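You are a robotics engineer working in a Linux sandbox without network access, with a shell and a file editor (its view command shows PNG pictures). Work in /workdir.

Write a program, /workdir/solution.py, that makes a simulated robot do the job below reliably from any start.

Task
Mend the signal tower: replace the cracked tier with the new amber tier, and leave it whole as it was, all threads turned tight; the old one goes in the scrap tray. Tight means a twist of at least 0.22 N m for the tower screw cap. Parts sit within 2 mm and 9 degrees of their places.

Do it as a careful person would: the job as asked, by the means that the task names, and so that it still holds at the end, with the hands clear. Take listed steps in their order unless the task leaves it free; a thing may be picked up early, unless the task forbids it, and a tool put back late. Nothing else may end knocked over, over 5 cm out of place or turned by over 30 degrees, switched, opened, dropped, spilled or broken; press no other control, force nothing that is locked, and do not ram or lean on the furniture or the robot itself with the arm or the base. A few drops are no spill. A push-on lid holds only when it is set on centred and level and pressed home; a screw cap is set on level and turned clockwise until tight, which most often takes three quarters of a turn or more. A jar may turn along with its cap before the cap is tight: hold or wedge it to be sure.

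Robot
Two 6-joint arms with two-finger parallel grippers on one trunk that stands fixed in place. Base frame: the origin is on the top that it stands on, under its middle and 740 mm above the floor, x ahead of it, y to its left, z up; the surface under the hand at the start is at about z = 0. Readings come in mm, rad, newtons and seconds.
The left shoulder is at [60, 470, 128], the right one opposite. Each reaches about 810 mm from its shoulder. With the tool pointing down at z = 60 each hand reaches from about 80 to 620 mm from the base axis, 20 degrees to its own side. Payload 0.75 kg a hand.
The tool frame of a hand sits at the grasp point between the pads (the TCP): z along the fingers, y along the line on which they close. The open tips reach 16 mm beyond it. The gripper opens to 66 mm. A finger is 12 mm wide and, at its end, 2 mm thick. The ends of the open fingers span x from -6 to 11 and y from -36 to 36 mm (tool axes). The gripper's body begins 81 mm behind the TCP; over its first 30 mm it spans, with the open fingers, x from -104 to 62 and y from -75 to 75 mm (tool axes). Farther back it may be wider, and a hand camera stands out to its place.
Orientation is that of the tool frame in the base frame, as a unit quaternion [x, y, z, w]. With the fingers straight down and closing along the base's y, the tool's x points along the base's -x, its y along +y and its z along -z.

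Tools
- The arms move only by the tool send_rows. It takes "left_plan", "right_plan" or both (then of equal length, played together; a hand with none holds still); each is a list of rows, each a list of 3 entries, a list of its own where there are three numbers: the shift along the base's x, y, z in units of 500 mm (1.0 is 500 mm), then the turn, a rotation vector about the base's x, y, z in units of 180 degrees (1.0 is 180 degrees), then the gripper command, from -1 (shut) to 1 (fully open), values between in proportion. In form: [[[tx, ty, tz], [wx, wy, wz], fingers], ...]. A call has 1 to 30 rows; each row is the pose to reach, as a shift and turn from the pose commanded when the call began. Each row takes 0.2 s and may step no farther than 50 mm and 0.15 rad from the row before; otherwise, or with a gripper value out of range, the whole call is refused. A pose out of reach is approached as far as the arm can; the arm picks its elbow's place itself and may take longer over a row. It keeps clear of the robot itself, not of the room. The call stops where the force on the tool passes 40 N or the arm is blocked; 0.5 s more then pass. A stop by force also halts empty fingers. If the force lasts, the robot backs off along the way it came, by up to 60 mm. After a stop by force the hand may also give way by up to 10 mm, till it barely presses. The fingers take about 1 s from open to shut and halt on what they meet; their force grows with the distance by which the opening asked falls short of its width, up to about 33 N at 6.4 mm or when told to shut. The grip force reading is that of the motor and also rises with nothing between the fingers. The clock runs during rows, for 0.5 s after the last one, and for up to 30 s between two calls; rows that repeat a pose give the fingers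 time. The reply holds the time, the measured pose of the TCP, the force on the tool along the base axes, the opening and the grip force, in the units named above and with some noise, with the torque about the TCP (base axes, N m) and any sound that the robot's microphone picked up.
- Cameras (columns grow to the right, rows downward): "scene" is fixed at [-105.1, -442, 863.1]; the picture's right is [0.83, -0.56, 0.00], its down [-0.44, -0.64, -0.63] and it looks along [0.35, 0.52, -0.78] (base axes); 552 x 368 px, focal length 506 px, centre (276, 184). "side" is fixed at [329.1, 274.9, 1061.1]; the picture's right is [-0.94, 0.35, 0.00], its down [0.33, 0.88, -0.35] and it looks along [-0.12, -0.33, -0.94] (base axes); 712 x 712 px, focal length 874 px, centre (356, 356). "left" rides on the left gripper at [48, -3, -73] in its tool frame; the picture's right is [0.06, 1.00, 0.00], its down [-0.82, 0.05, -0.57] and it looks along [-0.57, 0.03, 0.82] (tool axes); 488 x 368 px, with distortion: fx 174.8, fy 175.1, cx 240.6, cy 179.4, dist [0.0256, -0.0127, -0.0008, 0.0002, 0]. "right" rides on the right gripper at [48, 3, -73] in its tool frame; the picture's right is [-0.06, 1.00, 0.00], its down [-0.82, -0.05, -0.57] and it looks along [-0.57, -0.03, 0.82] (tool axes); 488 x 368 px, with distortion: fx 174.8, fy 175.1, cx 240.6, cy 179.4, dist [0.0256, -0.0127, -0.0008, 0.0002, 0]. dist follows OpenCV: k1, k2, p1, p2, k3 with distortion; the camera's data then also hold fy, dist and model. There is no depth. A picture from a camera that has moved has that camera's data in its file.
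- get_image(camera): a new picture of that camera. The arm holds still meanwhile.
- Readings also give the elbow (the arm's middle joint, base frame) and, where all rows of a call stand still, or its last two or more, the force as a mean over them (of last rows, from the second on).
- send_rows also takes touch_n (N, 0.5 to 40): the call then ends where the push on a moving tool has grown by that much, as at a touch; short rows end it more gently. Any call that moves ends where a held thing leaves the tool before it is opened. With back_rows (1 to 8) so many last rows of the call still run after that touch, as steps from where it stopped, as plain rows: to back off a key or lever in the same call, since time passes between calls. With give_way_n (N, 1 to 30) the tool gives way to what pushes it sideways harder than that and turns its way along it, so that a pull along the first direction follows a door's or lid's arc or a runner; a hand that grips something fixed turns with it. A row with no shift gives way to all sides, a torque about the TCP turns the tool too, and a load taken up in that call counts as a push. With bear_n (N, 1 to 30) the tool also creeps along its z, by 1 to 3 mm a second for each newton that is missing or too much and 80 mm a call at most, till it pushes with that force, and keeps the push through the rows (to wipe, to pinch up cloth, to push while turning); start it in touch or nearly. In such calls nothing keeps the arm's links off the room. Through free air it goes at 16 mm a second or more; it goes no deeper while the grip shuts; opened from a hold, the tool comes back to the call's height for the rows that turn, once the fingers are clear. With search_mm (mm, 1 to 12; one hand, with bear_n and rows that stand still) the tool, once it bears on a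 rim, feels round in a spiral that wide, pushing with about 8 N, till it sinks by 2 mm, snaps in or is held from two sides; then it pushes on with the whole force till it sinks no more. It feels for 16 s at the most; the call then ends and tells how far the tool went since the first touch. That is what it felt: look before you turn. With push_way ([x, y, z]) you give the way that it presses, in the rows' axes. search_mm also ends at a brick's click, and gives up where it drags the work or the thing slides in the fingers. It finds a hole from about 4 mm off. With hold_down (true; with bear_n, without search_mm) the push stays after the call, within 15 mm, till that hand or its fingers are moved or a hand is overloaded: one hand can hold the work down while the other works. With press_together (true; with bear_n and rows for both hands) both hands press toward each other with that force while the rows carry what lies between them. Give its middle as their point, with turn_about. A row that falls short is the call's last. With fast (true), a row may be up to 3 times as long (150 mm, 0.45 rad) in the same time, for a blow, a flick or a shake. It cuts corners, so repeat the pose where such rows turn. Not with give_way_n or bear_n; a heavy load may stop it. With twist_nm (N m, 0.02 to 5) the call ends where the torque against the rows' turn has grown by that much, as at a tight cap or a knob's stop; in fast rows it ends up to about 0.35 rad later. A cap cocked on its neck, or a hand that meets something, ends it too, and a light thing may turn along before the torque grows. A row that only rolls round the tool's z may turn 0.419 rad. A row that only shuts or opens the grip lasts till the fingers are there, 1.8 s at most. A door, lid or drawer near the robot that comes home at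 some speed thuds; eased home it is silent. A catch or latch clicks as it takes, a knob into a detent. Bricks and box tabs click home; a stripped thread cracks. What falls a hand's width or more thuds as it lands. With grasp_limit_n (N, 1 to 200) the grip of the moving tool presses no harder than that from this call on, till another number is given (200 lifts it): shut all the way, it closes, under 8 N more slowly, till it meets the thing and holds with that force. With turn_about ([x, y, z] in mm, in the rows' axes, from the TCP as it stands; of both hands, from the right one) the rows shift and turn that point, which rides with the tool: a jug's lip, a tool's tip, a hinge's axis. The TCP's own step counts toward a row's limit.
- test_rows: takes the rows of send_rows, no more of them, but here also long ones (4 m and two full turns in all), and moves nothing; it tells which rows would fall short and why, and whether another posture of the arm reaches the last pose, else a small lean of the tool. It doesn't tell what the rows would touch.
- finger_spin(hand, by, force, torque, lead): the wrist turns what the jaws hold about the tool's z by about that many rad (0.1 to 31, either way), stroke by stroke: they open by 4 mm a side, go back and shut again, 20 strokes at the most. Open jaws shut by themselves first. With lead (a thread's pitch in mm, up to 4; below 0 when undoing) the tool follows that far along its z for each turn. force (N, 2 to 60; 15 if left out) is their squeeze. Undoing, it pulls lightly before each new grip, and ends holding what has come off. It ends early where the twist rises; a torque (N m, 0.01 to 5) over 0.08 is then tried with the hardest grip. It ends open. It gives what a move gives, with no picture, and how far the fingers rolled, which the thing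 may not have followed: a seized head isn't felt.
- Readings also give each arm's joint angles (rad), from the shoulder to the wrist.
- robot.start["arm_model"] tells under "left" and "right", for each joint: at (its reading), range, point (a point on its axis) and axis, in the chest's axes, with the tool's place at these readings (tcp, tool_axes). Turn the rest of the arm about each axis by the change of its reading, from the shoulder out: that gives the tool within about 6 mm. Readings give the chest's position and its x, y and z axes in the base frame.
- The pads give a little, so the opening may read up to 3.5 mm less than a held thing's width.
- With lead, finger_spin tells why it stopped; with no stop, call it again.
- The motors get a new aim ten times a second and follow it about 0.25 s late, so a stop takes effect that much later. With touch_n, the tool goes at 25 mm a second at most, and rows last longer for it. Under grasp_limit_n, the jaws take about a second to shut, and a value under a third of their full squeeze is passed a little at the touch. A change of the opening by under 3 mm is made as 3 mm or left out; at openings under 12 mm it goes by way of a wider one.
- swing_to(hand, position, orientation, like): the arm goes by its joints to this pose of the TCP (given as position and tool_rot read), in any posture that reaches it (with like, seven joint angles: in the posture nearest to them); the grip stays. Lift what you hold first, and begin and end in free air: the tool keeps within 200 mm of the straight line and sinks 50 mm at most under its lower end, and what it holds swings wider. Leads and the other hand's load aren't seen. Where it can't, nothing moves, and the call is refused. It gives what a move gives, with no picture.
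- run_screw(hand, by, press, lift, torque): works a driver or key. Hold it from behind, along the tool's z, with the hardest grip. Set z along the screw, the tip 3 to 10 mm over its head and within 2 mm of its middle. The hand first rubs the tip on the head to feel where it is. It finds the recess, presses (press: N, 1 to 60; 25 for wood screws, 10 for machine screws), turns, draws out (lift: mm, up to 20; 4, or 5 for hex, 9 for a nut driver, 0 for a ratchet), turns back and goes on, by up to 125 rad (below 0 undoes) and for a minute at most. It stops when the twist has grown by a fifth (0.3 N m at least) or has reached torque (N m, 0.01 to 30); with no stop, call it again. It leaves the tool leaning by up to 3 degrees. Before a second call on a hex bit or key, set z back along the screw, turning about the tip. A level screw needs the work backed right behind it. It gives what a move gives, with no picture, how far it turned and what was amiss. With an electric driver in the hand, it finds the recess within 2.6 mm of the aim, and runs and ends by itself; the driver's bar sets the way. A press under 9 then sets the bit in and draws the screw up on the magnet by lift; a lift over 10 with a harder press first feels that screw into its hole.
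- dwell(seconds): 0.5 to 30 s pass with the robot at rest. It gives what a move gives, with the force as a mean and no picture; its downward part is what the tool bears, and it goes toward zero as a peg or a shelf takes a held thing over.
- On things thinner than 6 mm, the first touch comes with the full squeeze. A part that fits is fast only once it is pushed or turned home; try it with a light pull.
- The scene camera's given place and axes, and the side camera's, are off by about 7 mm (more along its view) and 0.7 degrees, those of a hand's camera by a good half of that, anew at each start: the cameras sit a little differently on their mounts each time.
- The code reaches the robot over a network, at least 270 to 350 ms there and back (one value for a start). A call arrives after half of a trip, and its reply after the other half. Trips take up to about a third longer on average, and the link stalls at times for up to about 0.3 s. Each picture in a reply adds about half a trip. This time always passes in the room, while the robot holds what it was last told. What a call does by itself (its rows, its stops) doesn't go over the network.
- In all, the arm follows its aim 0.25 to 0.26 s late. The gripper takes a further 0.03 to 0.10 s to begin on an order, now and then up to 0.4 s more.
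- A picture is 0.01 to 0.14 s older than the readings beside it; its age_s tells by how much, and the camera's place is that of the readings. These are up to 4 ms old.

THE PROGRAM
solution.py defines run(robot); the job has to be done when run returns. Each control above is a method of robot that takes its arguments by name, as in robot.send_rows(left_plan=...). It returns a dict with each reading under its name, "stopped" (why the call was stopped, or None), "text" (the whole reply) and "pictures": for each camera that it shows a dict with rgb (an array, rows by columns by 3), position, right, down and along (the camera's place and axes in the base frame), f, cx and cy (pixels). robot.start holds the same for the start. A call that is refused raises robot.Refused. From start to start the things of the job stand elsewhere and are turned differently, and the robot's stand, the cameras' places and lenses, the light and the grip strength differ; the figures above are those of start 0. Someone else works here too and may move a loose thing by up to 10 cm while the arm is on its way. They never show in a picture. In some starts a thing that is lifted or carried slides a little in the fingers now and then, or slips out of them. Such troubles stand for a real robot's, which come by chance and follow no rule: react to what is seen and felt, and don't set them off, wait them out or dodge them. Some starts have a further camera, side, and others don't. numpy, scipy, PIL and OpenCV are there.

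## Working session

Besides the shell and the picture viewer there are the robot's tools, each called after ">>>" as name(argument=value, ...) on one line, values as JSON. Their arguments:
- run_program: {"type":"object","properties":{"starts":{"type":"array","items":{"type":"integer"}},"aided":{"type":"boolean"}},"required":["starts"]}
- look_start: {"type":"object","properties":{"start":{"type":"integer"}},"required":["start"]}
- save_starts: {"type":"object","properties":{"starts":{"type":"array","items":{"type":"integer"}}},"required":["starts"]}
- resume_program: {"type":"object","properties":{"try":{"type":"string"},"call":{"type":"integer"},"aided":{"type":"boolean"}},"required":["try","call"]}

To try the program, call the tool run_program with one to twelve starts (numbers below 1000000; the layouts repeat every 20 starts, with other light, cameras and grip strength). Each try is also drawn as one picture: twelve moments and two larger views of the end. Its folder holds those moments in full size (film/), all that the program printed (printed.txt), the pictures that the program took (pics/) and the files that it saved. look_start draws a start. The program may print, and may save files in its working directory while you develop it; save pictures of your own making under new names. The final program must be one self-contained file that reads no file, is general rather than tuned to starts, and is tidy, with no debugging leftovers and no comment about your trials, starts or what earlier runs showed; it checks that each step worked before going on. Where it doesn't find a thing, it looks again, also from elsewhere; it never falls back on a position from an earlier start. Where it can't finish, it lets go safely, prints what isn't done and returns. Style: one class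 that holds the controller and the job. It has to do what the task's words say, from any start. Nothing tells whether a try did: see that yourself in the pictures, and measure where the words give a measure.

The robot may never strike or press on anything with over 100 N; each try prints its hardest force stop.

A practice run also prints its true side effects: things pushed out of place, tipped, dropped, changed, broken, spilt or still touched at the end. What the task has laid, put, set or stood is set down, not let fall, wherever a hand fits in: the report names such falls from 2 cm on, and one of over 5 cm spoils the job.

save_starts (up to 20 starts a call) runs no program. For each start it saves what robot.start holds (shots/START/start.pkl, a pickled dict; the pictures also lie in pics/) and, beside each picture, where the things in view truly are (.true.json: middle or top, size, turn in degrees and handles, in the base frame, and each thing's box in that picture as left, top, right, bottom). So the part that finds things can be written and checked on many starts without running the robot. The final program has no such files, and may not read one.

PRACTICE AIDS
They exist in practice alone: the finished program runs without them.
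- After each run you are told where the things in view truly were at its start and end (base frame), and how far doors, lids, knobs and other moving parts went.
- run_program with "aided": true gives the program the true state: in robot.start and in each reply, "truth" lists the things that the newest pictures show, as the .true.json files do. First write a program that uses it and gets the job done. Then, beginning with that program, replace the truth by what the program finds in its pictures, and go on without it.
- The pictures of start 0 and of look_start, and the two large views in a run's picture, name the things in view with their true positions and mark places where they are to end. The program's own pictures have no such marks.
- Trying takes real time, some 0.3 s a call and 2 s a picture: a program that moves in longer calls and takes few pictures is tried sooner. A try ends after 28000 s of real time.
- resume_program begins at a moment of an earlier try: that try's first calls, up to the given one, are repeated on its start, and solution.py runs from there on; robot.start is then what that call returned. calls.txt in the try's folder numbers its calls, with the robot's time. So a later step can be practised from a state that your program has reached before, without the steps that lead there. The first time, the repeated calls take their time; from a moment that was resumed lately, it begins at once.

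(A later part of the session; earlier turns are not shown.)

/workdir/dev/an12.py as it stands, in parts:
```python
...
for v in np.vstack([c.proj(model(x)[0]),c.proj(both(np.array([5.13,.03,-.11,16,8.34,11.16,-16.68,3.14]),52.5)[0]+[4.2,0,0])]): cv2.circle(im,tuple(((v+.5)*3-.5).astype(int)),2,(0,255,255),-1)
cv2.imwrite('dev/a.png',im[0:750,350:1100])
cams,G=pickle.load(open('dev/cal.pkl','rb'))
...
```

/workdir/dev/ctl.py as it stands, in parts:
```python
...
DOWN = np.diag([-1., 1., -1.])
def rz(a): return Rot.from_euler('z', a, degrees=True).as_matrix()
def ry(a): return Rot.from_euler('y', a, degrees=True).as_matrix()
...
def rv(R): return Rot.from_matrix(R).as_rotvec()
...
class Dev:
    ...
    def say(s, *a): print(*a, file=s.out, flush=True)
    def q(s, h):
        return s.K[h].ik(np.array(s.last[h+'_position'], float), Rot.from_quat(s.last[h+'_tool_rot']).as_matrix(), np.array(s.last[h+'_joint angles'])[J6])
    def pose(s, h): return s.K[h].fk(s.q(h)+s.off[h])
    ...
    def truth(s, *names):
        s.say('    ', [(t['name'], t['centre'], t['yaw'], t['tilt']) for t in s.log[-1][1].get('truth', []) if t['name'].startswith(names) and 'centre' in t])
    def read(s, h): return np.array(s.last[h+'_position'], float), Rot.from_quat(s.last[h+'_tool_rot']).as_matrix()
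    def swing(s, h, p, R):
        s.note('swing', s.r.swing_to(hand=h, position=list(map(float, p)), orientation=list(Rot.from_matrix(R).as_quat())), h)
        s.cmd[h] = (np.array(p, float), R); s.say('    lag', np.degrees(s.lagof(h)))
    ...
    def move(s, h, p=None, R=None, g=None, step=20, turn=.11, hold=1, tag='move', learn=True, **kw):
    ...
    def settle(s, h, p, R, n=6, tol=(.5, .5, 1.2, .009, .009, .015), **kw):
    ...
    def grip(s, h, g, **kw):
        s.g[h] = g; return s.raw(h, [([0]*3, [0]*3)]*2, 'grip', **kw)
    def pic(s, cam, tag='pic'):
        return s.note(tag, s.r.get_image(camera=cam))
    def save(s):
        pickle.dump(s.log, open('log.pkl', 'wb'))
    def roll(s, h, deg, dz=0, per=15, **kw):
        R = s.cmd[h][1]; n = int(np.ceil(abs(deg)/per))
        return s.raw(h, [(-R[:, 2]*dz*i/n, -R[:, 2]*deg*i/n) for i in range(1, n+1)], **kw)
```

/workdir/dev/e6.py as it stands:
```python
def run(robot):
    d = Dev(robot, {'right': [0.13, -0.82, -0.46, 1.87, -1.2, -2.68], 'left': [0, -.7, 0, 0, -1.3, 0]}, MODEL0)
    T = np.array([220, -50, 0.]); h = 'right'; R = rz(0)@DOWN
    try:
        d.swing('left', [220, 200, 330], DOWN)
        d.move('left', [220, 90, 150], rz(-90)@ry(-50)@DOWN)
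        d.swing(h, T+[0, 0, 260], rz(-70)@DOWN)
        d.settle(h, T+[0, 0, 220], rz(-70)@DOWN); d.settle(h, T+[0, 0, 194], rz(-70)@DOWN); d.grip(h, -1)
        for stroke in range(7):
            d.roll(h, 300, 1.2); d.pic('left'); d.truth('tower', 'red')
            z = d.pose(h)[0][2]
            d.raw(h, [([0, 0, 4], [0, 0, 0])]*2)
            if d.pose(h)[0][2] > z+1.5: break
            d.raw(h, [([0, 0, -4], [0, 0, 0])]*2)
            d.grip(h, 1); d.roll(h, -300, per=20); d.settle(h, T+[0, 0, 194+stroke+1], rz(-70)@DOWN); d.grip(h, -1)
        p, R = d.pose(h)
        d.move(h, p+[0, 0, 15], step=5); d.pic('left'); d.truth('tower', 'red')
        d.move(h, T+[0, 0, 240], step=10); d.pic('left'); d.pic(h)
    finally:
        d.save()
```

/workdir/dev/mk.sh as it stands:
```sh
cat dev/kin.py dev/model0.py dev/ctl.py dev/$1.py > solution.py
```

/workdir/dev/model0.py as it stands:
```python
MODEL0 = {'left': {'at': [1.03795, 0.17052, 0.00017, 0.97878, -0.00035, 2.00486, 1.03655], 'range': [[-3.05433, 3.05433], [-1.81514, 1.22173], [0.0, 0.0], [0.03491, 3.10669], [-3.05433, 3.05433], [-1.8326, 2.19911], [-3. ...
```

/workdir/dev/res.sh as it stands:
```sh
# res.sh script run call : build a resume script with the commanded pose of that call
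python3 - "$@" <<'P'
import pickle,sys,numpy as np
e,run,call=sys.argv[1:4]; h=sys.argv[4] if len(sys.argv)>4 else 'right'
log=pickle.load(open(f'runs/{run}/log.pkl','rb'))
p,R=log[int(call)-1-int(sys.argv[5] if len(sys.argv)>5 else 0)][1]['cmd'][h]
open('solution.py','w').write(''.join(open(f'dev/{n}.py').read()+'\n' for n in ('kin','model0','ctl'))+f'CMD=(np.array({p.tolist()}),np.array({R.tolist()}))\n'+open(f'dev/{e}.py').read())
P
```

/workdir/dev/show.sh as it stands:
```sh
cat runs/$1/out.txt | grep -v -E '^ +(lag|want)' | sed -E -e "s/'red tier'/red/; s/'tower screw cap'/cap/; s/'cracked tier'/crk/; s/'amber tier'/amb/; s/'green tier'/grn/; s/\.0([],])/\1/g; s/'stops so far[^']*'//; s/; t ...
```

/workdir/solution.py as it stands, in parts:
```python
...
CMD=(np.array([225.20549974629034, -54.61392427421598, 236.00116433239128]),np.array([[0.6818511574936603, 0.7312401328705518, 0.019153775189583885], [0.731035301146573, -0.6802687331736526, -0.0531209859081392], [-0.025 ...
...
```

```bash
cd /workdir; R=$(ls runs | tail -1); bash dev/show.sh $R | sed -E 's/ w 5[0-9.]+ [0-9.]+//; s/\[220, -50, /[/g' | cut -c1-260
```

```text
1 move 82.7 [221. -49.6 205.7] yaw -130 err [ 0.76 0.76 -1.83] [-0.1 -0.11 -0.2 ] F [4.7, 13.7, 3.3] T [-0.22, 0.01, 0.01] 
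6 settle 89.0 [220.5 -50.4 206.8] yaw -130 err [ 0.26 0.04 -0.74] [-0.23 0.2 -0.19] F [0, 0.1, -0.9] T [0.05, 0, 0.01]  (n=5)
7 move 90.8 [220. -50.4 197.3] yaw -130 err [-0.18 0.04 1.77] [-0.08 0.14 0.11] F [4.7, 12, 3.9] T [-0.33, 0.1, -0.06] [(red, [145], -90, 0), (cap, [180], 27, 0)]
9 twist 96.2 [220.6 -50.7 196.4] yaw -69 z [0.4 0.23] F [1.5, 3.6, -2.7] T [0.09, -0.3, 0.08] [(red, [145], -90, 0), (cap, [179], 87, 0)]
11 grip 98.2 [220.5 -50.7 196.4] yaw -70 z [0.23 0.2 ] F [2.6, 3.7, -1.8] T [0.13, -0.04, 0.04] w 65.9 0.1 
12 raw 102.1 [219.7 -50.8 195.8] yaw -131 z [0.16 0.05] F [3.8, 9.4, 2] T [-0.21, -0.02, -0.03] w 65.9 0.1 
13 grip 103.7 [219.5 -50.9 195.8] yaw -130 z [0.18 0.06] F [3.7, 10.9, 4.2] T [-0.37, 0.04, -0.04] 
14 twist 108.6 [220.8 -50.9 195.5] yaw -69 z [0.5 0.17] F [3.1, 9.5, 3] T [-0.02, -0.02, 0.05] [(red, [145], -90, 0), (cap, [178], 147, 0)]
16 grip 110.6 [220.6 -50.8 195.5] yaw -70 z [0.48 0.16] F [3.1, 7.5, 1.1] T [0.09, -0.05, 0.01] w 65.9 0.0 
17 raw 114.7 [220.1 -50.4 195.1] yaw -130 z [0.33 0.25] F [1.5, 5.1, -1.1] T [0.12, -0.01, -0.05] w 65.9 0.0 
18 grip 116.6 [219.8 -50.7 195.1] yaw -130 z [0.23 0.21] F [1.5, 2.2, 0.2] T [0.2, 0.02, 0.01] 
19 twist 121.6 [220.8 -50.6 194.8] yaw -69 z [0.41 0.23] F [0.5, 2.4, -0.2] T [0.24, -0.37, 0.09] [(red, [145], -90, 0), (cap, [177], -151, 0)]
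21 grip 123.6 [220.8 -50.6 194.8] yaw -70 z [0.39 0.23] F [2.5, 3.3, -0.6] T [0.09, -0.08, 0.02] w 65.9 0.0 
22 raw 127.4 [220.3 -50.8 194.6] yaw -131 z [0.32 0.25] F [3.5, 7.5, 1.2] T [-0.01, 0.05, -0.02] w 65.9 0.0 
23 grip 129.4 [219.8 -50.5 194.7] yaw -130 z [0.24 0.21] F [1.9, 3.5, -0.3] T [0.2, 0.05, -0.01] 
24 raw 130.6 [219.7 -50.4 194.6] yaw -139 z [0.19 0.31] F [4.2, 10.9, 1.3] T [-0.55, -0.09, 0.03] [(red, [145], -90, 0), (cap, [177], -160, 0)]
26 raw 132.4 [219.6 -50.3 194.6] yaw -149 z [0.41 0.23] F [3.3, 10.9, 0.6] T [-0.66, -0.07, 0.05] [(red, [145], -90, 0), (cap, [177], -170, 0)]
28 raw 134.2 [219.6 -50.1 194.6] yaw -159 z [0.49 0.3 ] F [2.5, 10.6, 0.4] T [-0.71, -0.09, 0.04] [(red, [145], -90, 0), (cap, [177], 180, 0)]
30 raw 136.0 [219.5 -50. 194.6] yaw -169 z [0.48 0.21] F [2.3, 11.8, 2.3] T [-0.76, -0.02, 0.07] [(red, [145], -90, 0), (cap, [177], 170, 0)]
32 raw 137.8 [219.4 -50.1 194.5] yaw -179 z [0.47 0.33] F [2, 8.4, -0.6] T [-0.82, -0.07, 0.07] [(red, [145], -90, 0), (cap, [177], 160, 0)]
34 raw 139.6 [219.4 -50. 194.5] yaw 171 z [0.48 0.42] F [1.3, 6.8, 0.4] T [-0.82, 0.06, 0.07] [(red, [145], -90, 0), (cap, [177], 150, 0)]
36 raw 141.3 [219.4 -49.8 194.5] yaw 161 z [0.5 0.38] F [4.6, 11, 1.2] T [-0.82, 0.16, 0.06] [(red, [145], -90, 0), (cap, [177], 140, 0)]
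38 raw 143.1 [219.5 -49.7 194.5] yaw 151 z [0.44 0.47] F [3.8, 12.6, -0.1] T [-0.76, 0.31, 0.08] [(red, [145], -90, 0), (cap, [177], 130, 0)]
40 raw 144.9 [219.6 -49.6 194.5] yaw 141 z [0.41 0.53] F [3.6, 11.9, 0.3] T [-0.67, 0.29, 0.05] [(red, [145], -90, 0), (cap, [177], 120, 0)]
42 raw 146.6 [219.8 -49.3 194.6] yaw 131 z [0.39 0.59] F [4.2, 10.9, -0.1] T [-0.48, 0.2, 0.09] [(red, [145], -90, 0), (cap, [177], 110, 0)]
44 raw 148.4 [219.9 -49.2 194.6] yaw 121 z [0.39 0.63] F [4, 10.5, -0.1] T [-0.36, 0.12, 0.05] [(red, [145], -90, 0), (cap, [177], 100, 0)]
46 raw 150.2 [220.1 -49.2 194.6] yaw 111 z [0.41 0.64] F [5.4, 13.7, 0.3] T [-0.17, -0.14, 0.07] [(red, [145], -90, 0), (cap, [177], 90, 0)]
48 raw 152.0 [220.2 -49.1 194.6] yaw 101 z [0.44 0.64] F [4.4, 12.2, -1.2] T [-0.1, -0.25, 0.1] [(red, [145], -90, 0), (cap, [177], 80, 0)]
50 raw 153.8 [220.2 -49. 194.4] yaw 91 z [0.55 0.69] F [4.5, 13.6, 0.1] T [-0.22, -0.22, 0.1] [(red, [145], -90, 0), (cap, [177], 70, 0)]
52 raw 155.5 [220.3 -49. 194.4] yaw 81 z [0.6 0.63] F [3.5, 13.5, -0.3] T [-0.24, -0.31, 0.06] [(red, [145], -90, 0), (cap, [177], 60, 0)]
54 raw 157.4 [220.5 -49.1 194.4] yaw 71 z [0.67 0.71] F [3.7, 10.1, 0.2] T [0, -0.34, 0.1] [(red, [145], -90, 0), (cap, [177], 50, 0)]
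56 raw 159.3 [220.6 -49.1 194.4] yaw 61 z [0.72 0.59] F [2.7, 6.8, 0.3] T [0.13, -0.38, 0.17] [(red, [145], -90, 0), (cap, [177], 40, 0)]
58 raw 161.2 [220.7 -49.2 194.5] yaw 51 z [0.83 0.61] F [2.8, 7.7, -1.4] T [0.04, -0.41, 0.26] [(red, [145], -90, 0), (cap, [177], 31, 0)]
60 raw 162.9 [220.8 -49.3 194.5] yaw 49 z [0.75 0.69] F [2.4, 6.1, -0.3] T [0.04, -0.35, 0.25] [(red, [145], -90, 0), (cap, [177], 29, 0)]
62 raw 164.7 [220.8 -49.3 194.5] yaw 47 z [0.85 0.6 ] F [1.5, 5.2, -2] T [0, -0.4, 0.27] [(red, [145], -90, 0), (cap, [177], 27, 0)]
64 raw 166.5 [220.8 -49.3 194.5] yaw 46 z [0.82 0.57] F [2.6, 3.8, -3.1] T [0, -0.42, 0.28] [(red, [145], -90, 0), (cap, [177], 25, 0)]
66 raw 168.3 [220.8 -49.3 194.5] yaw 44 z [0.78 0.54] F [2.2, 4.1, -2.3] T [0.01, -0.4, 0.31] [(red, [145], -90, 0), (cap, [177], 23, 0)]
68 raw 170.0 [220.8 -49.3 194.5] yaw 42 z [0.78 0.41] F [2.4, 4.2, -2.3] T [-0.08, -0.45, 0.33] [(red, [145], -90, 0), (cap, [177], 21, 0)]
70 raw 171.8 [220.8 -49.4 194.5] yaw 40 z [0.91 0.57] F [2, 5.2, -3.7] T [-0.05, -0.4, 0.39] [(red, [145], -90, 0), (cap, [177], 19, 0)]
72 raw 173.6 [220.8 -49.4 194.5] yaw 38 z [0.87 0.53] F [1, 4.4, -5.3] T [-0.05, -0.36, 0.41] [(red, [145], -90, 0), (cap, [177], 17, 0)]
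74 raw 175.4 [220.8 -49.5 194.5] yaw 36 z [0.83 0.51] F [2.2, 3.9, -5] T [0.14, -0.27, 0.43] [(red, [145], -90, 0), (cap, [177], 16, 0)]
76 grip 177.4 [220. -51.7 194.5] yaw 35 z [ 0.51 -0.2 ] F [0.2, 1, -2.8] T [0.18, -0.13, 0.03] w 65.9 0.2 
77 move 179.0 [219.2 -51.4 244.3] yaw 35 err [-0.78 0.32 -0.19] [0.01 0.33 0.08] F [-4.4, -12.4, -6.5] T [0.21, -0.14, 0] w 65.9 0.1 
```

```bash
cd /workdir; cat > dev/e12.py <<'E'
def run(robot):
    d = Dev(robot, {'right': [0.13, -0.82, -0.46, 1.87, -1.2, -2.68], 'left': [0, -.7, 0, 0, -1.3, 0]}, MODEL0)
    h = 'right'; d.g[h] = -1
    try:
        d.cmd['left'] = d.read('left'); d.cmd[h] = CMD
        for k in range(14):
            r = d.roll(h, -7, per=3.5); d.pic('left'); d.truth('tower', 'red')
        d.grip(h, 1)
        p, R = d.pose(h); d.move(h, p+[0, 0, 50], R)
    finally:
        d.save()
E
bash dev/res.sh e12 016_start0 117 right 43
```

```text
(no output)
```

>>> resume_program(try="runs/016_start0", call=117, aided=true)

```text
start 0: the program ran to its end; ended at 207 s after 30 calls; force stops 0; side effects: none; picture: runs/017_start0/film.png
truly, at the start (base frame, mm): green tier middle [220.0, -50.0, 65.0], turned -90.0 degrees; amber tier middle [101.0, -24.0, 23.0], turned 144.0 degrees; red tier middle [220.0, -50.0, 145.0], turned -90.0 degrees; tower screw cap middle [220.0, -50.0, 177.0], turned -90.0 degrees; cracked tier middle [220.0, -50.0, 105.0], turned -90.0 degrees; scrap top [270.0, 190.0, 4.0], turned -87.0 degrees; scrap tray middle [270.0, 190.0, 20.0], turned -87.0 degrees; purple tier middle [330.0, -275.0, 23.0], turned -20.0 degrees; signal tower leaflet middle [551.0, 72.0, 133.0], turned -74.0 degrees; blue tier middle [260.0, -350.0, 23.0], turned -120.0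 degrees
truly, at the end (base frame, mm): green tier middle [220.0, -50.0, 65.0], turned -90.0 degrees; amber tier middle [101.0, -24.0, 23.0], turned 144.0 degrees; red tier middle [220.0, -50.0, 145.0], turned -90.0 degrees; tower screw cap middle [220.0, -50.0, 177.0], turned 4.0 degrees; cracked tier middle [220.0, -50.0, 105.0], turned -90.0 degrees; scrap top [270.0, 190.0, 4.0], turned -87.0 degrees; scrap tray middle [270.0, 190.0, 20.0], turned -87.0 degrees; signal tower leaflet middle [551.0, 72.0, 133.0], turned -74.0 degrees; purple tier middle [330.0, -275.0, 23.0], turned -20.0 degrees; blue tier middle [260.0, -350.0, 23.0], turned -120.0 degrees
```

```bash
cd /workdir; R=$(ls runs | tail -1); bash dev/show.sh $R | sed -E 's/\[220, -50, /[/g' | cut -c1-260
```

```text
1 raw 176.6 [220.7 -49.8 194.4] yaw 30 z [0.8 0.44] F [4.8, 6.8, 1] T [0.21, -0.06, 0.65] w 52.5 32.9 [(red, [145], -90, 0), (cap, [177], 10, 0)]
3 raw 178.4 [218.3 -50.8 194.7] yaw 23 z [0.46 0.08] F [-1.3, -2.4, 0.3] T [0.18, -0.12, 0.66] w 52.2 31.2 [(red, [145], -90, 0), (cap, [177], 10, 0)]
5 raw 180.2 [218.1 -50.7 194.7] yaw 17 z [0.41 0.02] F [2, 2.3, -0.3] T [0.05, -0.03, 0.85] w 52.2 30.8 [(red, [145], -90, 0), (cap, [177], 7, 0)]
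7 raw 182.0 [217.8 -50.6 194.7] yaw 10 z [0.35 0.08] F [0.7, 2, 0.1] T [0.08, -0.07, 0.98] w 52.2 31.9 [(red, [145], -90, 0), (cap, [177], 5, 0)]
9 raw 183.8 [214.2 -50.2 194.5] yaw 2 z [-0.33 0.11] F [-1.5, 4.9, -4.5] T [-0.61, 0.02, 0.42] w 51.4 28.7 [(red, [145], -90, 0), (cap, [177], 5, 0)]
11 raw 185.5 [211.6 -49.4 194.5] yaw -4 z [-0.39 -0.04] F [-1.6, 7.6, 3.2] T [-0.17, 0, 0.75] w 51.1 28.1 [(red, [145], -90, 0), (cap, [177], 4, 0)]
13 raw 187.8 [208.6 -47.7 194.6] yaw -12 z [-0.78 0.41] F [-5.7, 3, -2.6] T [-0.12, 0.04, 0.48] w 48.8 28.8 [(red, [145], -90, 0), (cap, [177], 4, 0)]
15 raw 190.1 [206.2 -46. 194.5] yaw -17 z [-1.1 0.67] F [-5.9, 3.8, -0.4] T [0.28, 0.12, 0.81] w 47.4 32.1 [(red, [145], -90, 0), (cap, [177], 4, 0)]
17 raw 192.4 [203.5 -42.2 194.5] yaw -26 z [-1.09 1.46] F [-6.2, 15, -0.2] T [-0.02, -0.01, 0.3] w 42.9 30.5 [(red, [145], -90, 0), (cap, [177], 4, 0)]
19 raw 194.6 [202.8 -39.4 194.7] yaw -32 z [-0.97 2.12] F [-7, 15, -10.7] T [-0.25, 0.12, 0.44] w 39.6 32.8 [(red, [145], -90, 0), (cap, [177], 4, 0)]
21 raw 197.6 [197. -32.5 198. ] yaw -40 z [-1.17 3.75] F [-1.6, -1.6, -2.2] T [0.08, -0.12, 0.02] w 0.0 25.8 the held thing left the tool CMD=M [(red, [145], -90, 0), (cap, [177], 4, 0)]
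23 raw 199.4 [197.5 -32.1 198. ] yaw -46 z [-0.87 3.77] F [-0.5, -3.2, -0.9] T [0.19, -0.02, 0.04] w 0.0 25.8 [(red, [145], -90, 0), (cap, [177], 4, 0)]
25 raw 201.2 [197.3 -32. 198. ] yaw -53 z [-0.92 3.81] F [0.3, 0.2, -0.5] T [-0.03, -0.04, 0.02] w 0.0 26.0 [(red, [145], -90, 0), (cap, [177], 4, 0)]
27 raw 203.0 [196.8 -32.1 198.1] yaw -60 z [-0.65 3.52] F [-1.7, -2.9, -2.8] T [0.19, 0.02, 0.03] w 0.0 25.6 [(red, [145], -90, 0), (cap, [177], 4, 0)]
29 grip 205.6 [195.9 -32.3 198.3] yaw -60 z [-0.74 3.58] F [-1.5, -0.5, 0.1] T [-0.2, 0.12, -0.01] w 65.9 0.0 
30 move 207.2 [197.1 -31.6 254.9] yaw -60 err [1.15 0.76 6.56] [ 0.7 -0.19 0.09] F [-4.4, -12.3, -8.1] T [0.22, -0.09, 0.05] w 65.9 0.0 
```

```bash
cd /workdir; cat > dev/truth.py <<'E'
import json,glob,numpy as np
def truth(st):
    T={}
    for f in glob.glob(f'/workdir/shots/{st}/pics/*.true.json'):
        for t in json.load(open(f))['things']: T[t['name']]=t
    return T
E
python3 - <<'E'
import sys; sys.path.insert(0,'dev')
from truth import *
import cv2
L=np.array([60,470]);R=np.array([60,-470]); n=np.linalg.norm
ims=[]
for s in range(20):
    T=truth(s); t=np.array(T['red tier']['centre'][:2]); a=np.array(T['amber tier']['centre'][:2]); y=np.array(T['scrap tray']['centre'][:2])
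    lf=T['signal tower leaflet']
    print(s,'tower',t,'L%.0f R%.0f'%(n(t-L),n(t-R)),'| amber',a,T['amber tier']['yaw'],'L%.0f R%.0f'%(n(a-L),n(a-R)),'tower %.0f pole %.0f purple %.0f blue %.0f tray %.0f'%(n(a-t),n(a),n(a-t-[110,-225]),n(a-t-[40,-300]),n(a-y)),'| tray L%.0f'%n(y-L),'leaf',np.array(lf['centre'][:2])-t,lf['yaw'])
    im=np.full((330,330,3),255,np.uint8); P=lambda v:(int(165-v[1]/3.4),int(260-v[0]/3.4))
    def box(c,sz,yaw,col):
        r=np.radians(yaw); M=np.array([[np.cos(r),-np.sin(r)],[np.sin(r),np.cos(r)]])
        cv2.polylines(im,[np.array([P(np.array(c[:2])+M@(np.array(k)*sz[:2]/2)) for k in ((1,1),(1,-1),(-1,-1),(-1,1))])],True,col)
    for c in (L,R): cv2.circle(im,P(c),int(570/3.4),(200,200,200)); cv2.circle(im,P(c),25,(0,0,0))
    cv2.circle(im,P([0,0]),13,(0,0,0),-1); box(t,np.array([96,110]),0,(0,0,0)); cv2.circle(im,P(t),8,(0,160,0),-1); cv2.circle(im,P(a),8,(0,160,255),-1)
    cv2.circle(im,P(t+[110,-225]),8,(200,0,200),-1); cv2.circle(im,P(t+[40,-300]),8,(255,0,0),-1); box(y,np.array([160,120]),-87,(0,0,255)); box(lf['centre'],np.array(lf['size']),lf['yaw'],(100,100,100))
    cv2.putText(im,str(s),(5,20),0,.7,(0,0,0),2); ims.append(im)
cv2.imwrite('dev/a.png',np.vstack([np.hstack(ims[i:i+5]) for i in range(0,20,5)]))
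E
```

```text
0 tower [220. -50.] L544 R449 | amber [101. -24.] 144.0 L496 R448 tower 122 pole 104 purple 340 blue 363 tray 273 | tray L350 leaf [331. 122.] -74.0Traceback (most recent call last):
  File "<stdin>", line 7, in <module>
KeyError: 'scrap tray'
```

View /workdir/dev/a.png

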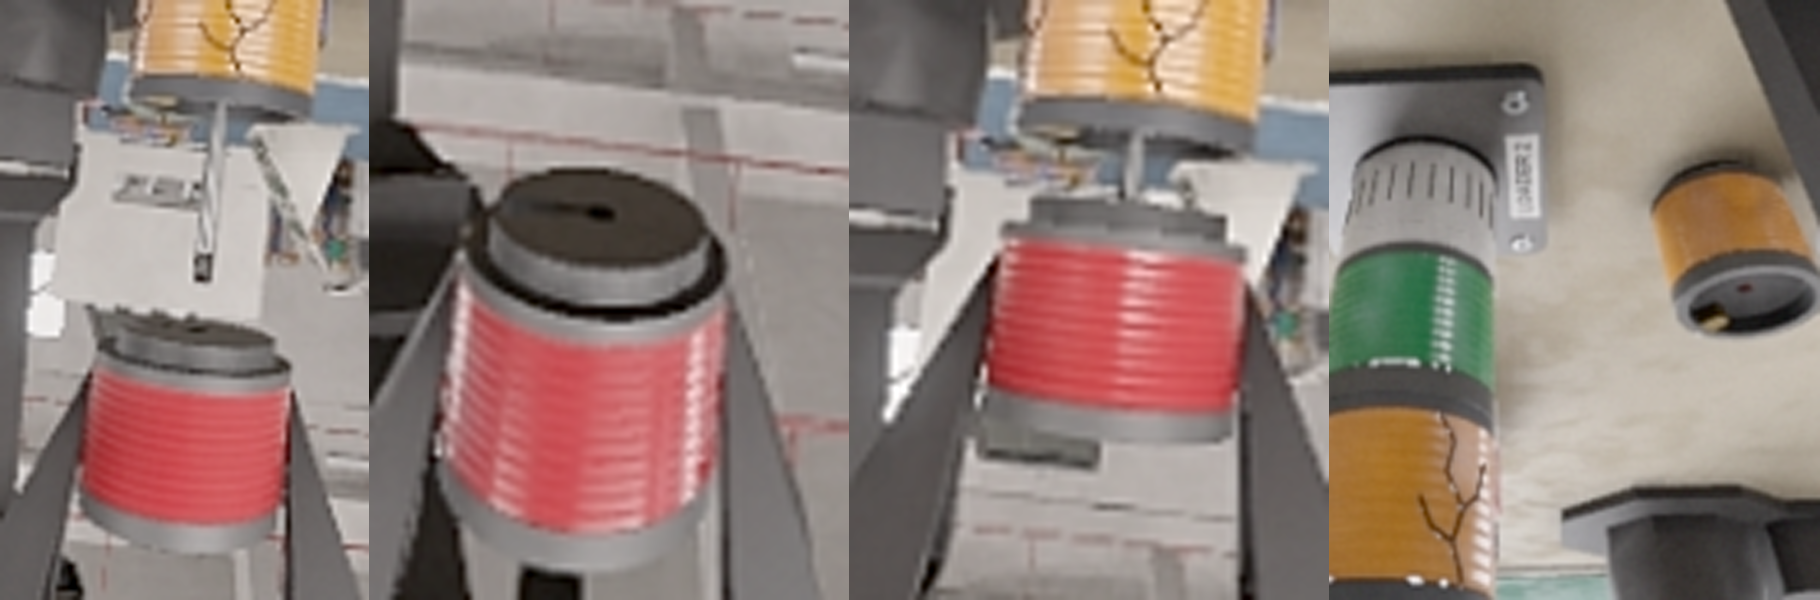

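```bash
cd /workdir; cat > dev/lay.py <<'E'
import sys; sys.path.insert(0,'dev')
from truth import *
import cv2
L=np.array([60,470]);R=np.array([60,-470]); n=np.linalg.norm
ims=[]
for s in range(20):
    T=truth(s); t=np.array(T['red tier']['centre'][:2]); a=np.array(T['amber tier']['centre'][:2]); y=t+[50,240]
    lf=T.get('signal tower leaflet')
    odd=[k for k,o in (('scrap tray',[50,240]),('purple tier',[110,-225]),('blue tier',[40,-300])) if k not in T or n(np.array(T[k]['centre'][:2])-t-o)>2]
    print(s,'tower',t,'L%.0f R%.0f'%(n(t-L),n(t-R)),'| amber',a,T['amber tier']['yaw'],'L%.0f R%.0f'%(n(a-L),n(a-R)),'tower %.0f pole %.0f purple %.0f blue %.0f tray %.0f'%(n(a-t),n(a),n(a-t-[110,-225]),n(a-t-[40,-300]),n(a-y)),'| tray L%.0f'%n(y-L),'leaf',lf and (np.array(lf['centre'][:2])-t),odd)
    im=np.full((330,330,3),255,np.uint8); P=lambda v:(int(165-v[1]/3.4),int(260-v[0]/3.4))
    def box(c,sz,yaw,col):
        r=np.radians(yaw); M=np.array([[np.cos(r),-np.sin(r)],[np.sin(r),np.cos(r)]])
        cv2.polylines(im,[np.array([P(np.array(c[:2])+M@(np.array(k)*sz[:2]/2)) for k in ((1,1),(1,-1),(-1,-1),(-1,1))])],True,col)
    for c in (L,R): cv2.circle(im,P(c),int(570/3.4),(200,200,200)); cv2.circle(im,P(c),25,(0,0,0))
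    cv2.circle(im,P([0,0]),13,(0,0,0),-1); box(t,np.array([96,110]),0,(0,0,0)); cv2.circle(im,P(t),8,(0,160,0),-1); cv2.circle(im,P(a),8,(0,160,255),-1)
    cv2.circle(im,P(t+[110,-225]),8,(200,0,200),-1); cv2.circle(im,P(t+[40,-300]),8,(255,0,0),-1); box(y,np.array([160,120]),-87,(0,0,255))
    if lf: box(lf['centre'],np.array(lf['size']),lf['yaw'],(100,100,100))
    cv2.putText(im,str(s),(5,20),0,.7,(0,0,0),2); ims.append(im)
cv2.imwrite('dev/a.png',np.vstack([np.hstack(ims[i:i+5]) for i in range(0,20,5)]))
E
python3 dev/lay.py
```

```text
0 tower [220. -50.] L544 R449 | amber [101. -24.] 144.0 L496 R448 tower 122 pole 104 purple 340 blue 363 tray 273 | tray L350 leaf [331. 122.] []
1 tower [ 220. -100.] L592 R403 | amber [328.  -8.] 179.0 L548 R534 tower 142 pole 328 purple 317 blue 398 tray 159 | tray L391 leaf None ['scrap tray']
2 tower [170. -50.] L532 R434 | amber [ 173. -144.] 23.0 L624 R345 tower 94 pole 225 purple 169 blue 209 tray 337 | tray L322 leaf [324. 157.] []
3 tower [120. -50.] L523 R424 | amber [247. -53.] -155.0 L555 R457 tower 127 pole 253 purple 223 blue 309 tray 255 | tray L301 leaf [295. 243.] []
4 tower [ 320. -100.] L626 R452 | amber [ 127. -135.] 139.0 L609 R342 tower 196 pole 185 purple 358 blue 353 tray 367 | tray L453 leaf None ['scrap tray']
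5 tower [320.  50.] L494 R581 | amber [169.  21.] 158.0 L462 R503 tower 154 pole 170 purple 326 blue 332 tray 336 | tray L358 leaf [290. 204.] []
6 tower [270. -50.] L561 R470 | amber [ 142. -156.] -87.0 L631 R325 tower 166 pole 211 purple 266 blue 257 tray 389 | tray L382 leaf [282. 198.] []
7 tower [220. 100.] L403 R592 | amber [110.  74.] 57.0 L399 R546 tower 113 pole 133 purple 297 blue 312 tray 310 | tray L247 leaf [258. 200.] ['purple tier']
8 tower [170.   0.] L483 R483 | amber [ 96. -84.] 91.0 L555 R388 tower 112 pole 128 purple 232 blue 244 tray 347 | tray L280 leaf [301. 309.] []
9 tower [320.   0.] L537 R537 | amber [ 360. -128.] 73.0 L669 R455 tower 134 pole 382 purple 120 blue 172 tray 368 | tray L386 leaf None []
10 tower [120. -50.] L523 R424 | amber [  12. -179.] -76.0 L651 R295 tower 168 pole 179 purple 238 blue 226 tray 401 | tray L301 leaf [336. 199.] []
11 tower [170. -50.] L532 R434 | amber [ 235. -185.] 103.0 L678 R334 tower 150 pole 299 purple 101 blue 167 tray 375 | tray L322 leaf [279. 268.] []
12 tower [270. -50.] L561 R470 | amber [ 251. -149.] -175.0 L648 R374 tower 101 pole 292 purple 180 blue 209 tray 346 | tray L382 leaf [352. 108.] []
13 tower [ 220. -100.] L592 R403 | amber [135. -85.] 142.0 L560 R392 tower 86 pole 160 purple 309 blue 339 tray 262 | tray L391 leaf [299. 172.] ['scrap tray']
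14 tower [320.  50.] L494 R581 | amber [126. -66.] -124.0 L540 R409 tower 226 pole 142 purple 323 blue 298 tray 432 | tray L358 leaf [270. 215.] []
15 tower [270.   0.] L515 R515 | amber [ 289. -116.] 32.0 L629 R422 tower 118 pole 311 purple 142 blue 185 tray 357 | tray L347 leaf [264. 196.] []
16 tower [220. -50.] L544 R449 | amber [327. -98.] -69.0 L628 R458 tower 117 pole 341 purple 177 blue 261 tray 294 | tray L350 leaf [287. 333.] []
17 tower [170.  50.] L434 R532 | amber [ 151. -153.] -38.0 L630 R330 tower 204 pole 215 purple 131 blue 114 tray 448 | tray L241 leaf [332. 173.] []
18 tower [220. -50.] L544 R449 | amber [ 340. -155.] 85.0 L685 R421 tower 159 pole 374 purple 120 blue 211 tray 352 | tray L350 leaf None []
19 tower [ 170. -100.] L581 R386 | amber [ 119. -241.] 96.0 L713 R236 tower 150 pole 269 purple 182 blue 183 tray 394 | tray L367 leaf None ['scrap tray']
```

View /workdir/dev/a.png

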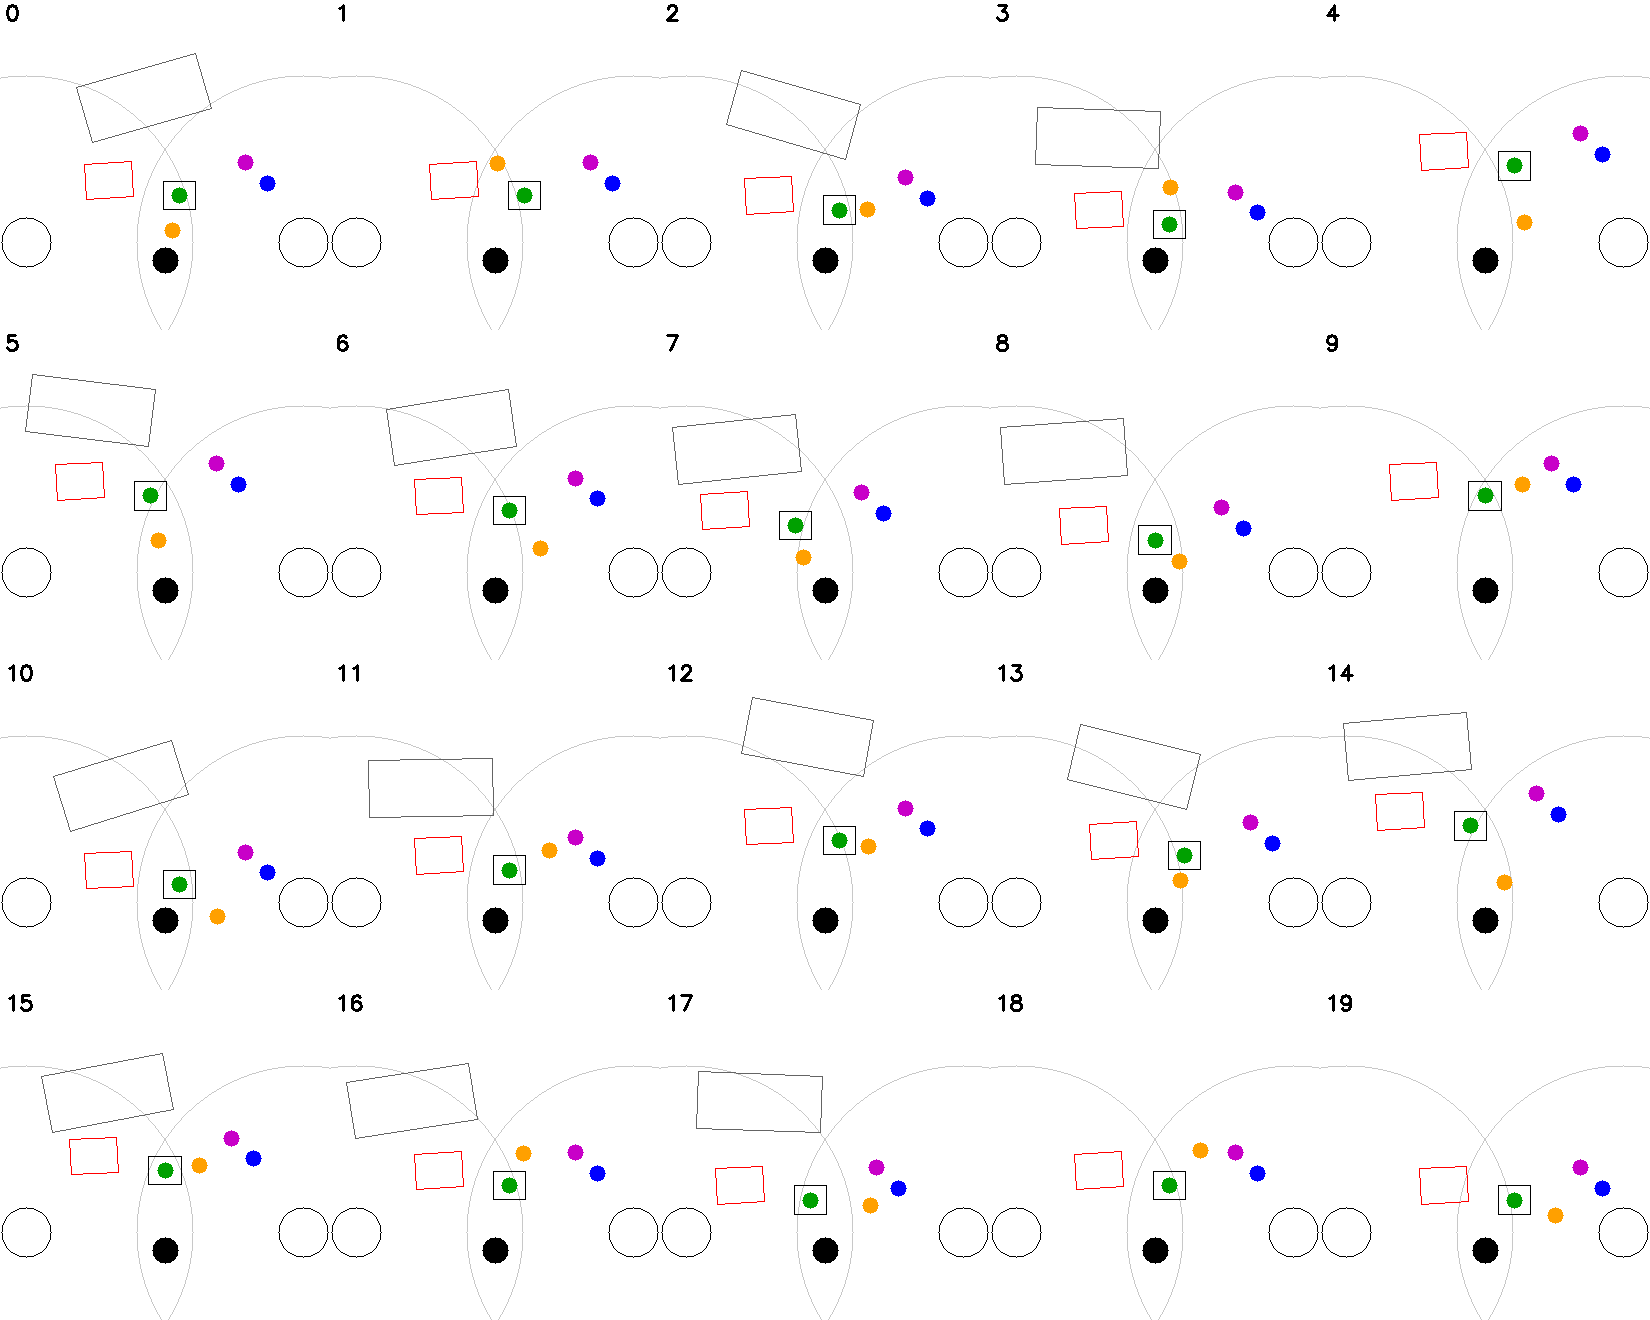

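```bash
cd /workdir; cat > dev/e13.py <<'E'
def run(robot):
    d = Dev(robot, {}, robot.start['arm_model'])
    T = [t for t in robot.start['truth'] if t['name']=='red tier'][0]['centre']; T = np.array([T[0], T[1], 0.])
    h = 'right'; K = d.K[h]
    def test(poses):
        p0, R0 = d.cmd[h]
        r = robot.test_rows(right_plan=[[list((p-p0)/500), list(rv(R@R0.T)/np.pi), 1] for p, R in poses])
        d.say({k: v for k, v in r.items() if k not in ('pictures', 'truth') and not k.startswith(('left', 'right', 'chest'))})
    try:
        d.say(K.pt[:2], robot.start['chest position'])
        d.swing('left', [220, 400, 330], DOWN)
        az = np.degrees(np.arctan2(T[1]+470, T[0]-60)); u = rz(az)[:, 0]
        d.swing(h, T+[0, 0, 260]-u*60, rz(az)@DOWN)
        if T[0] > 300:
            for z in (195, 200, 205, 210, 215, 220, 230):
                d.say(z); test([(T+[0, 0, z], rz(az)@DOWN)])
            P = T+[80, -140, 0]; P = np.array([60, -470, 0])+rz(40)[:, 0]*537
            d.move(h, P+[0, 0, 230]-rz(40)[:, 0]*50, rz(40)@DOWN)
            for z in (195, 200, 205, 195): d.settle(h, P+[0, 0, z], rz(40)@DOWN); d.say(np.degrees(d.q(h)))
        else:
            d.move(h, T+[0, 0, 240], rz(az)@DOWN)
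            for z in (240, 195, 117):
                for sg in (1, -1):
                    d.say(z, sg); test([(T+[0, 0, z], rz(az+sg*a)@DOWN) for a in range(0, 171, 10)])
            d.pic('scene'); d.pic('side')
            d.move('left', [330, 150, 250], rz(-140)@ry(-60)@DOWN); d.pic('left')
    finally:
        d.save()
E
bash dev/mk.sh e13
```

```text
(no output)
```

>>> run_program(starts=[9,10], aided=true)

```text
start 9: the program ran to its end; ended at 37 s after 32 calls; force stops 0; side effects: none; picture: runs/018_start9/film.png
truly, at the start (base frame, mm): green tier middle [320.0, 0.0, 65.0], turned -90.0 degrees; amber tier middle [360.0, -128.0, 23.0], turned 73.0 degrees; red tier middle [320.0, 0.0, 145.0], turned -90.0 degrees; tower screw cap middle [320.0, 0.0, 177.0], turned -90.0 degrees; cracked tier middle [320.0, 0.0, 105.0], turned -90.0 degrees; scrap top [370.0, 240.0, 4.0], turned -87.0 degrees; blue tier middle [360.0, -300.0, 23.0], turned -120.0 degrees; scrap tray middle [370.0, 240.0, 20.0], turned -87.0 degrees; purple tier middle [430.0, -225.0, 23.0], turned -20.0 degrees
truly, at the end (base frame, mm): green tier middle [320.0, 0.0, 65.0], turned -90.0 degrees; amber tier middle [360.0, -128.0, 23.0], turned 73.0 degrees; red tier middle [320.0, 0.0, 145.0], turned -90.0 degrees; tower screw cap middle [320.0, 0.0, 177.0], turned -90.0 degrees; cracked tier middle [320.0, 0.0, 105.0], turned -90.0 degrees; scrap top [370.0, 240.0, 4.0], turned -87.0 degrees; purple tier middle [430.0, -225.0, 23.0], turned -20.0 degrees; blue tier middle [360.0, -300.0, 23.0], turned -120.0 degrees; signal tower leaflet middle [667.0, 76.0, 133.0], turned -96.0 degrees; scrap tray middle [370.0, 240.0, 20.0], turned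 -87.0 degrees

start 10: the program ran to its end; ended at 15 s after 13 calls; force stops 0; side effects: none; picture: runs/018_start10/film.png
truly, at the start (base frame, mm): green tier middle [120.0, -50.0, 65.0], turned -90.0 degrees; amber tier middle [12.0, -179.0, 23.0], turned -76.0 degrees; red tier middle [120.0, -50.0, 145.0], turned -90.0 degrees; tower screw cap middle [120.0, -50.0, 177.0], turned -90.0 degrees; cracked tier middle [120.0, -50.0, 105.0], turned -90.0 degrees; scrap top [170.0, 190.0, 4.0], turned -87.0 degrees; purple tier middle [230.0, -275.0, 23.0], turned -20.0 degrees; blue tier middle [160.0, -350.0, 23.0], turned -120.0 degrees; signal tower leaflet middle [456.0, 149.0, 133.0], turned -73.0 degrees; scrap tray middle [170.0, 190.0, 20.0], turned -87.0 degrees
truly, at the end (base frame, mm): green tier middle [120.0, -50.0, 65.0], turned -90.0 degrees; amber tier middle [12.0, -179.0, 23.0], turned -76.0 degrees; red tier middle [120.0, -50.0, 145.0], turned -90.0 degrees; tower screw cap middle [120.0, -50.0, 177.0], turned -90.0 degrees; cracked tier middle [120.0, -50.0, 105.0], turned -90.0 degrees; scrap top [170.0, 190.0, 4.0], turned -87.0 degrees; signal tower leaflet middle [456.0, 149.0, 133.0], turned -73.0 degrees; scrap tray middle [170.0, 190.0, 20.0], turned -87.0 degrees; purple tier middle [230.0, -275.0, 23.0], turned -20.0 degrees; blue tier middle [160.0, -350.0, 23.0], turned -120.0 degrees
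```

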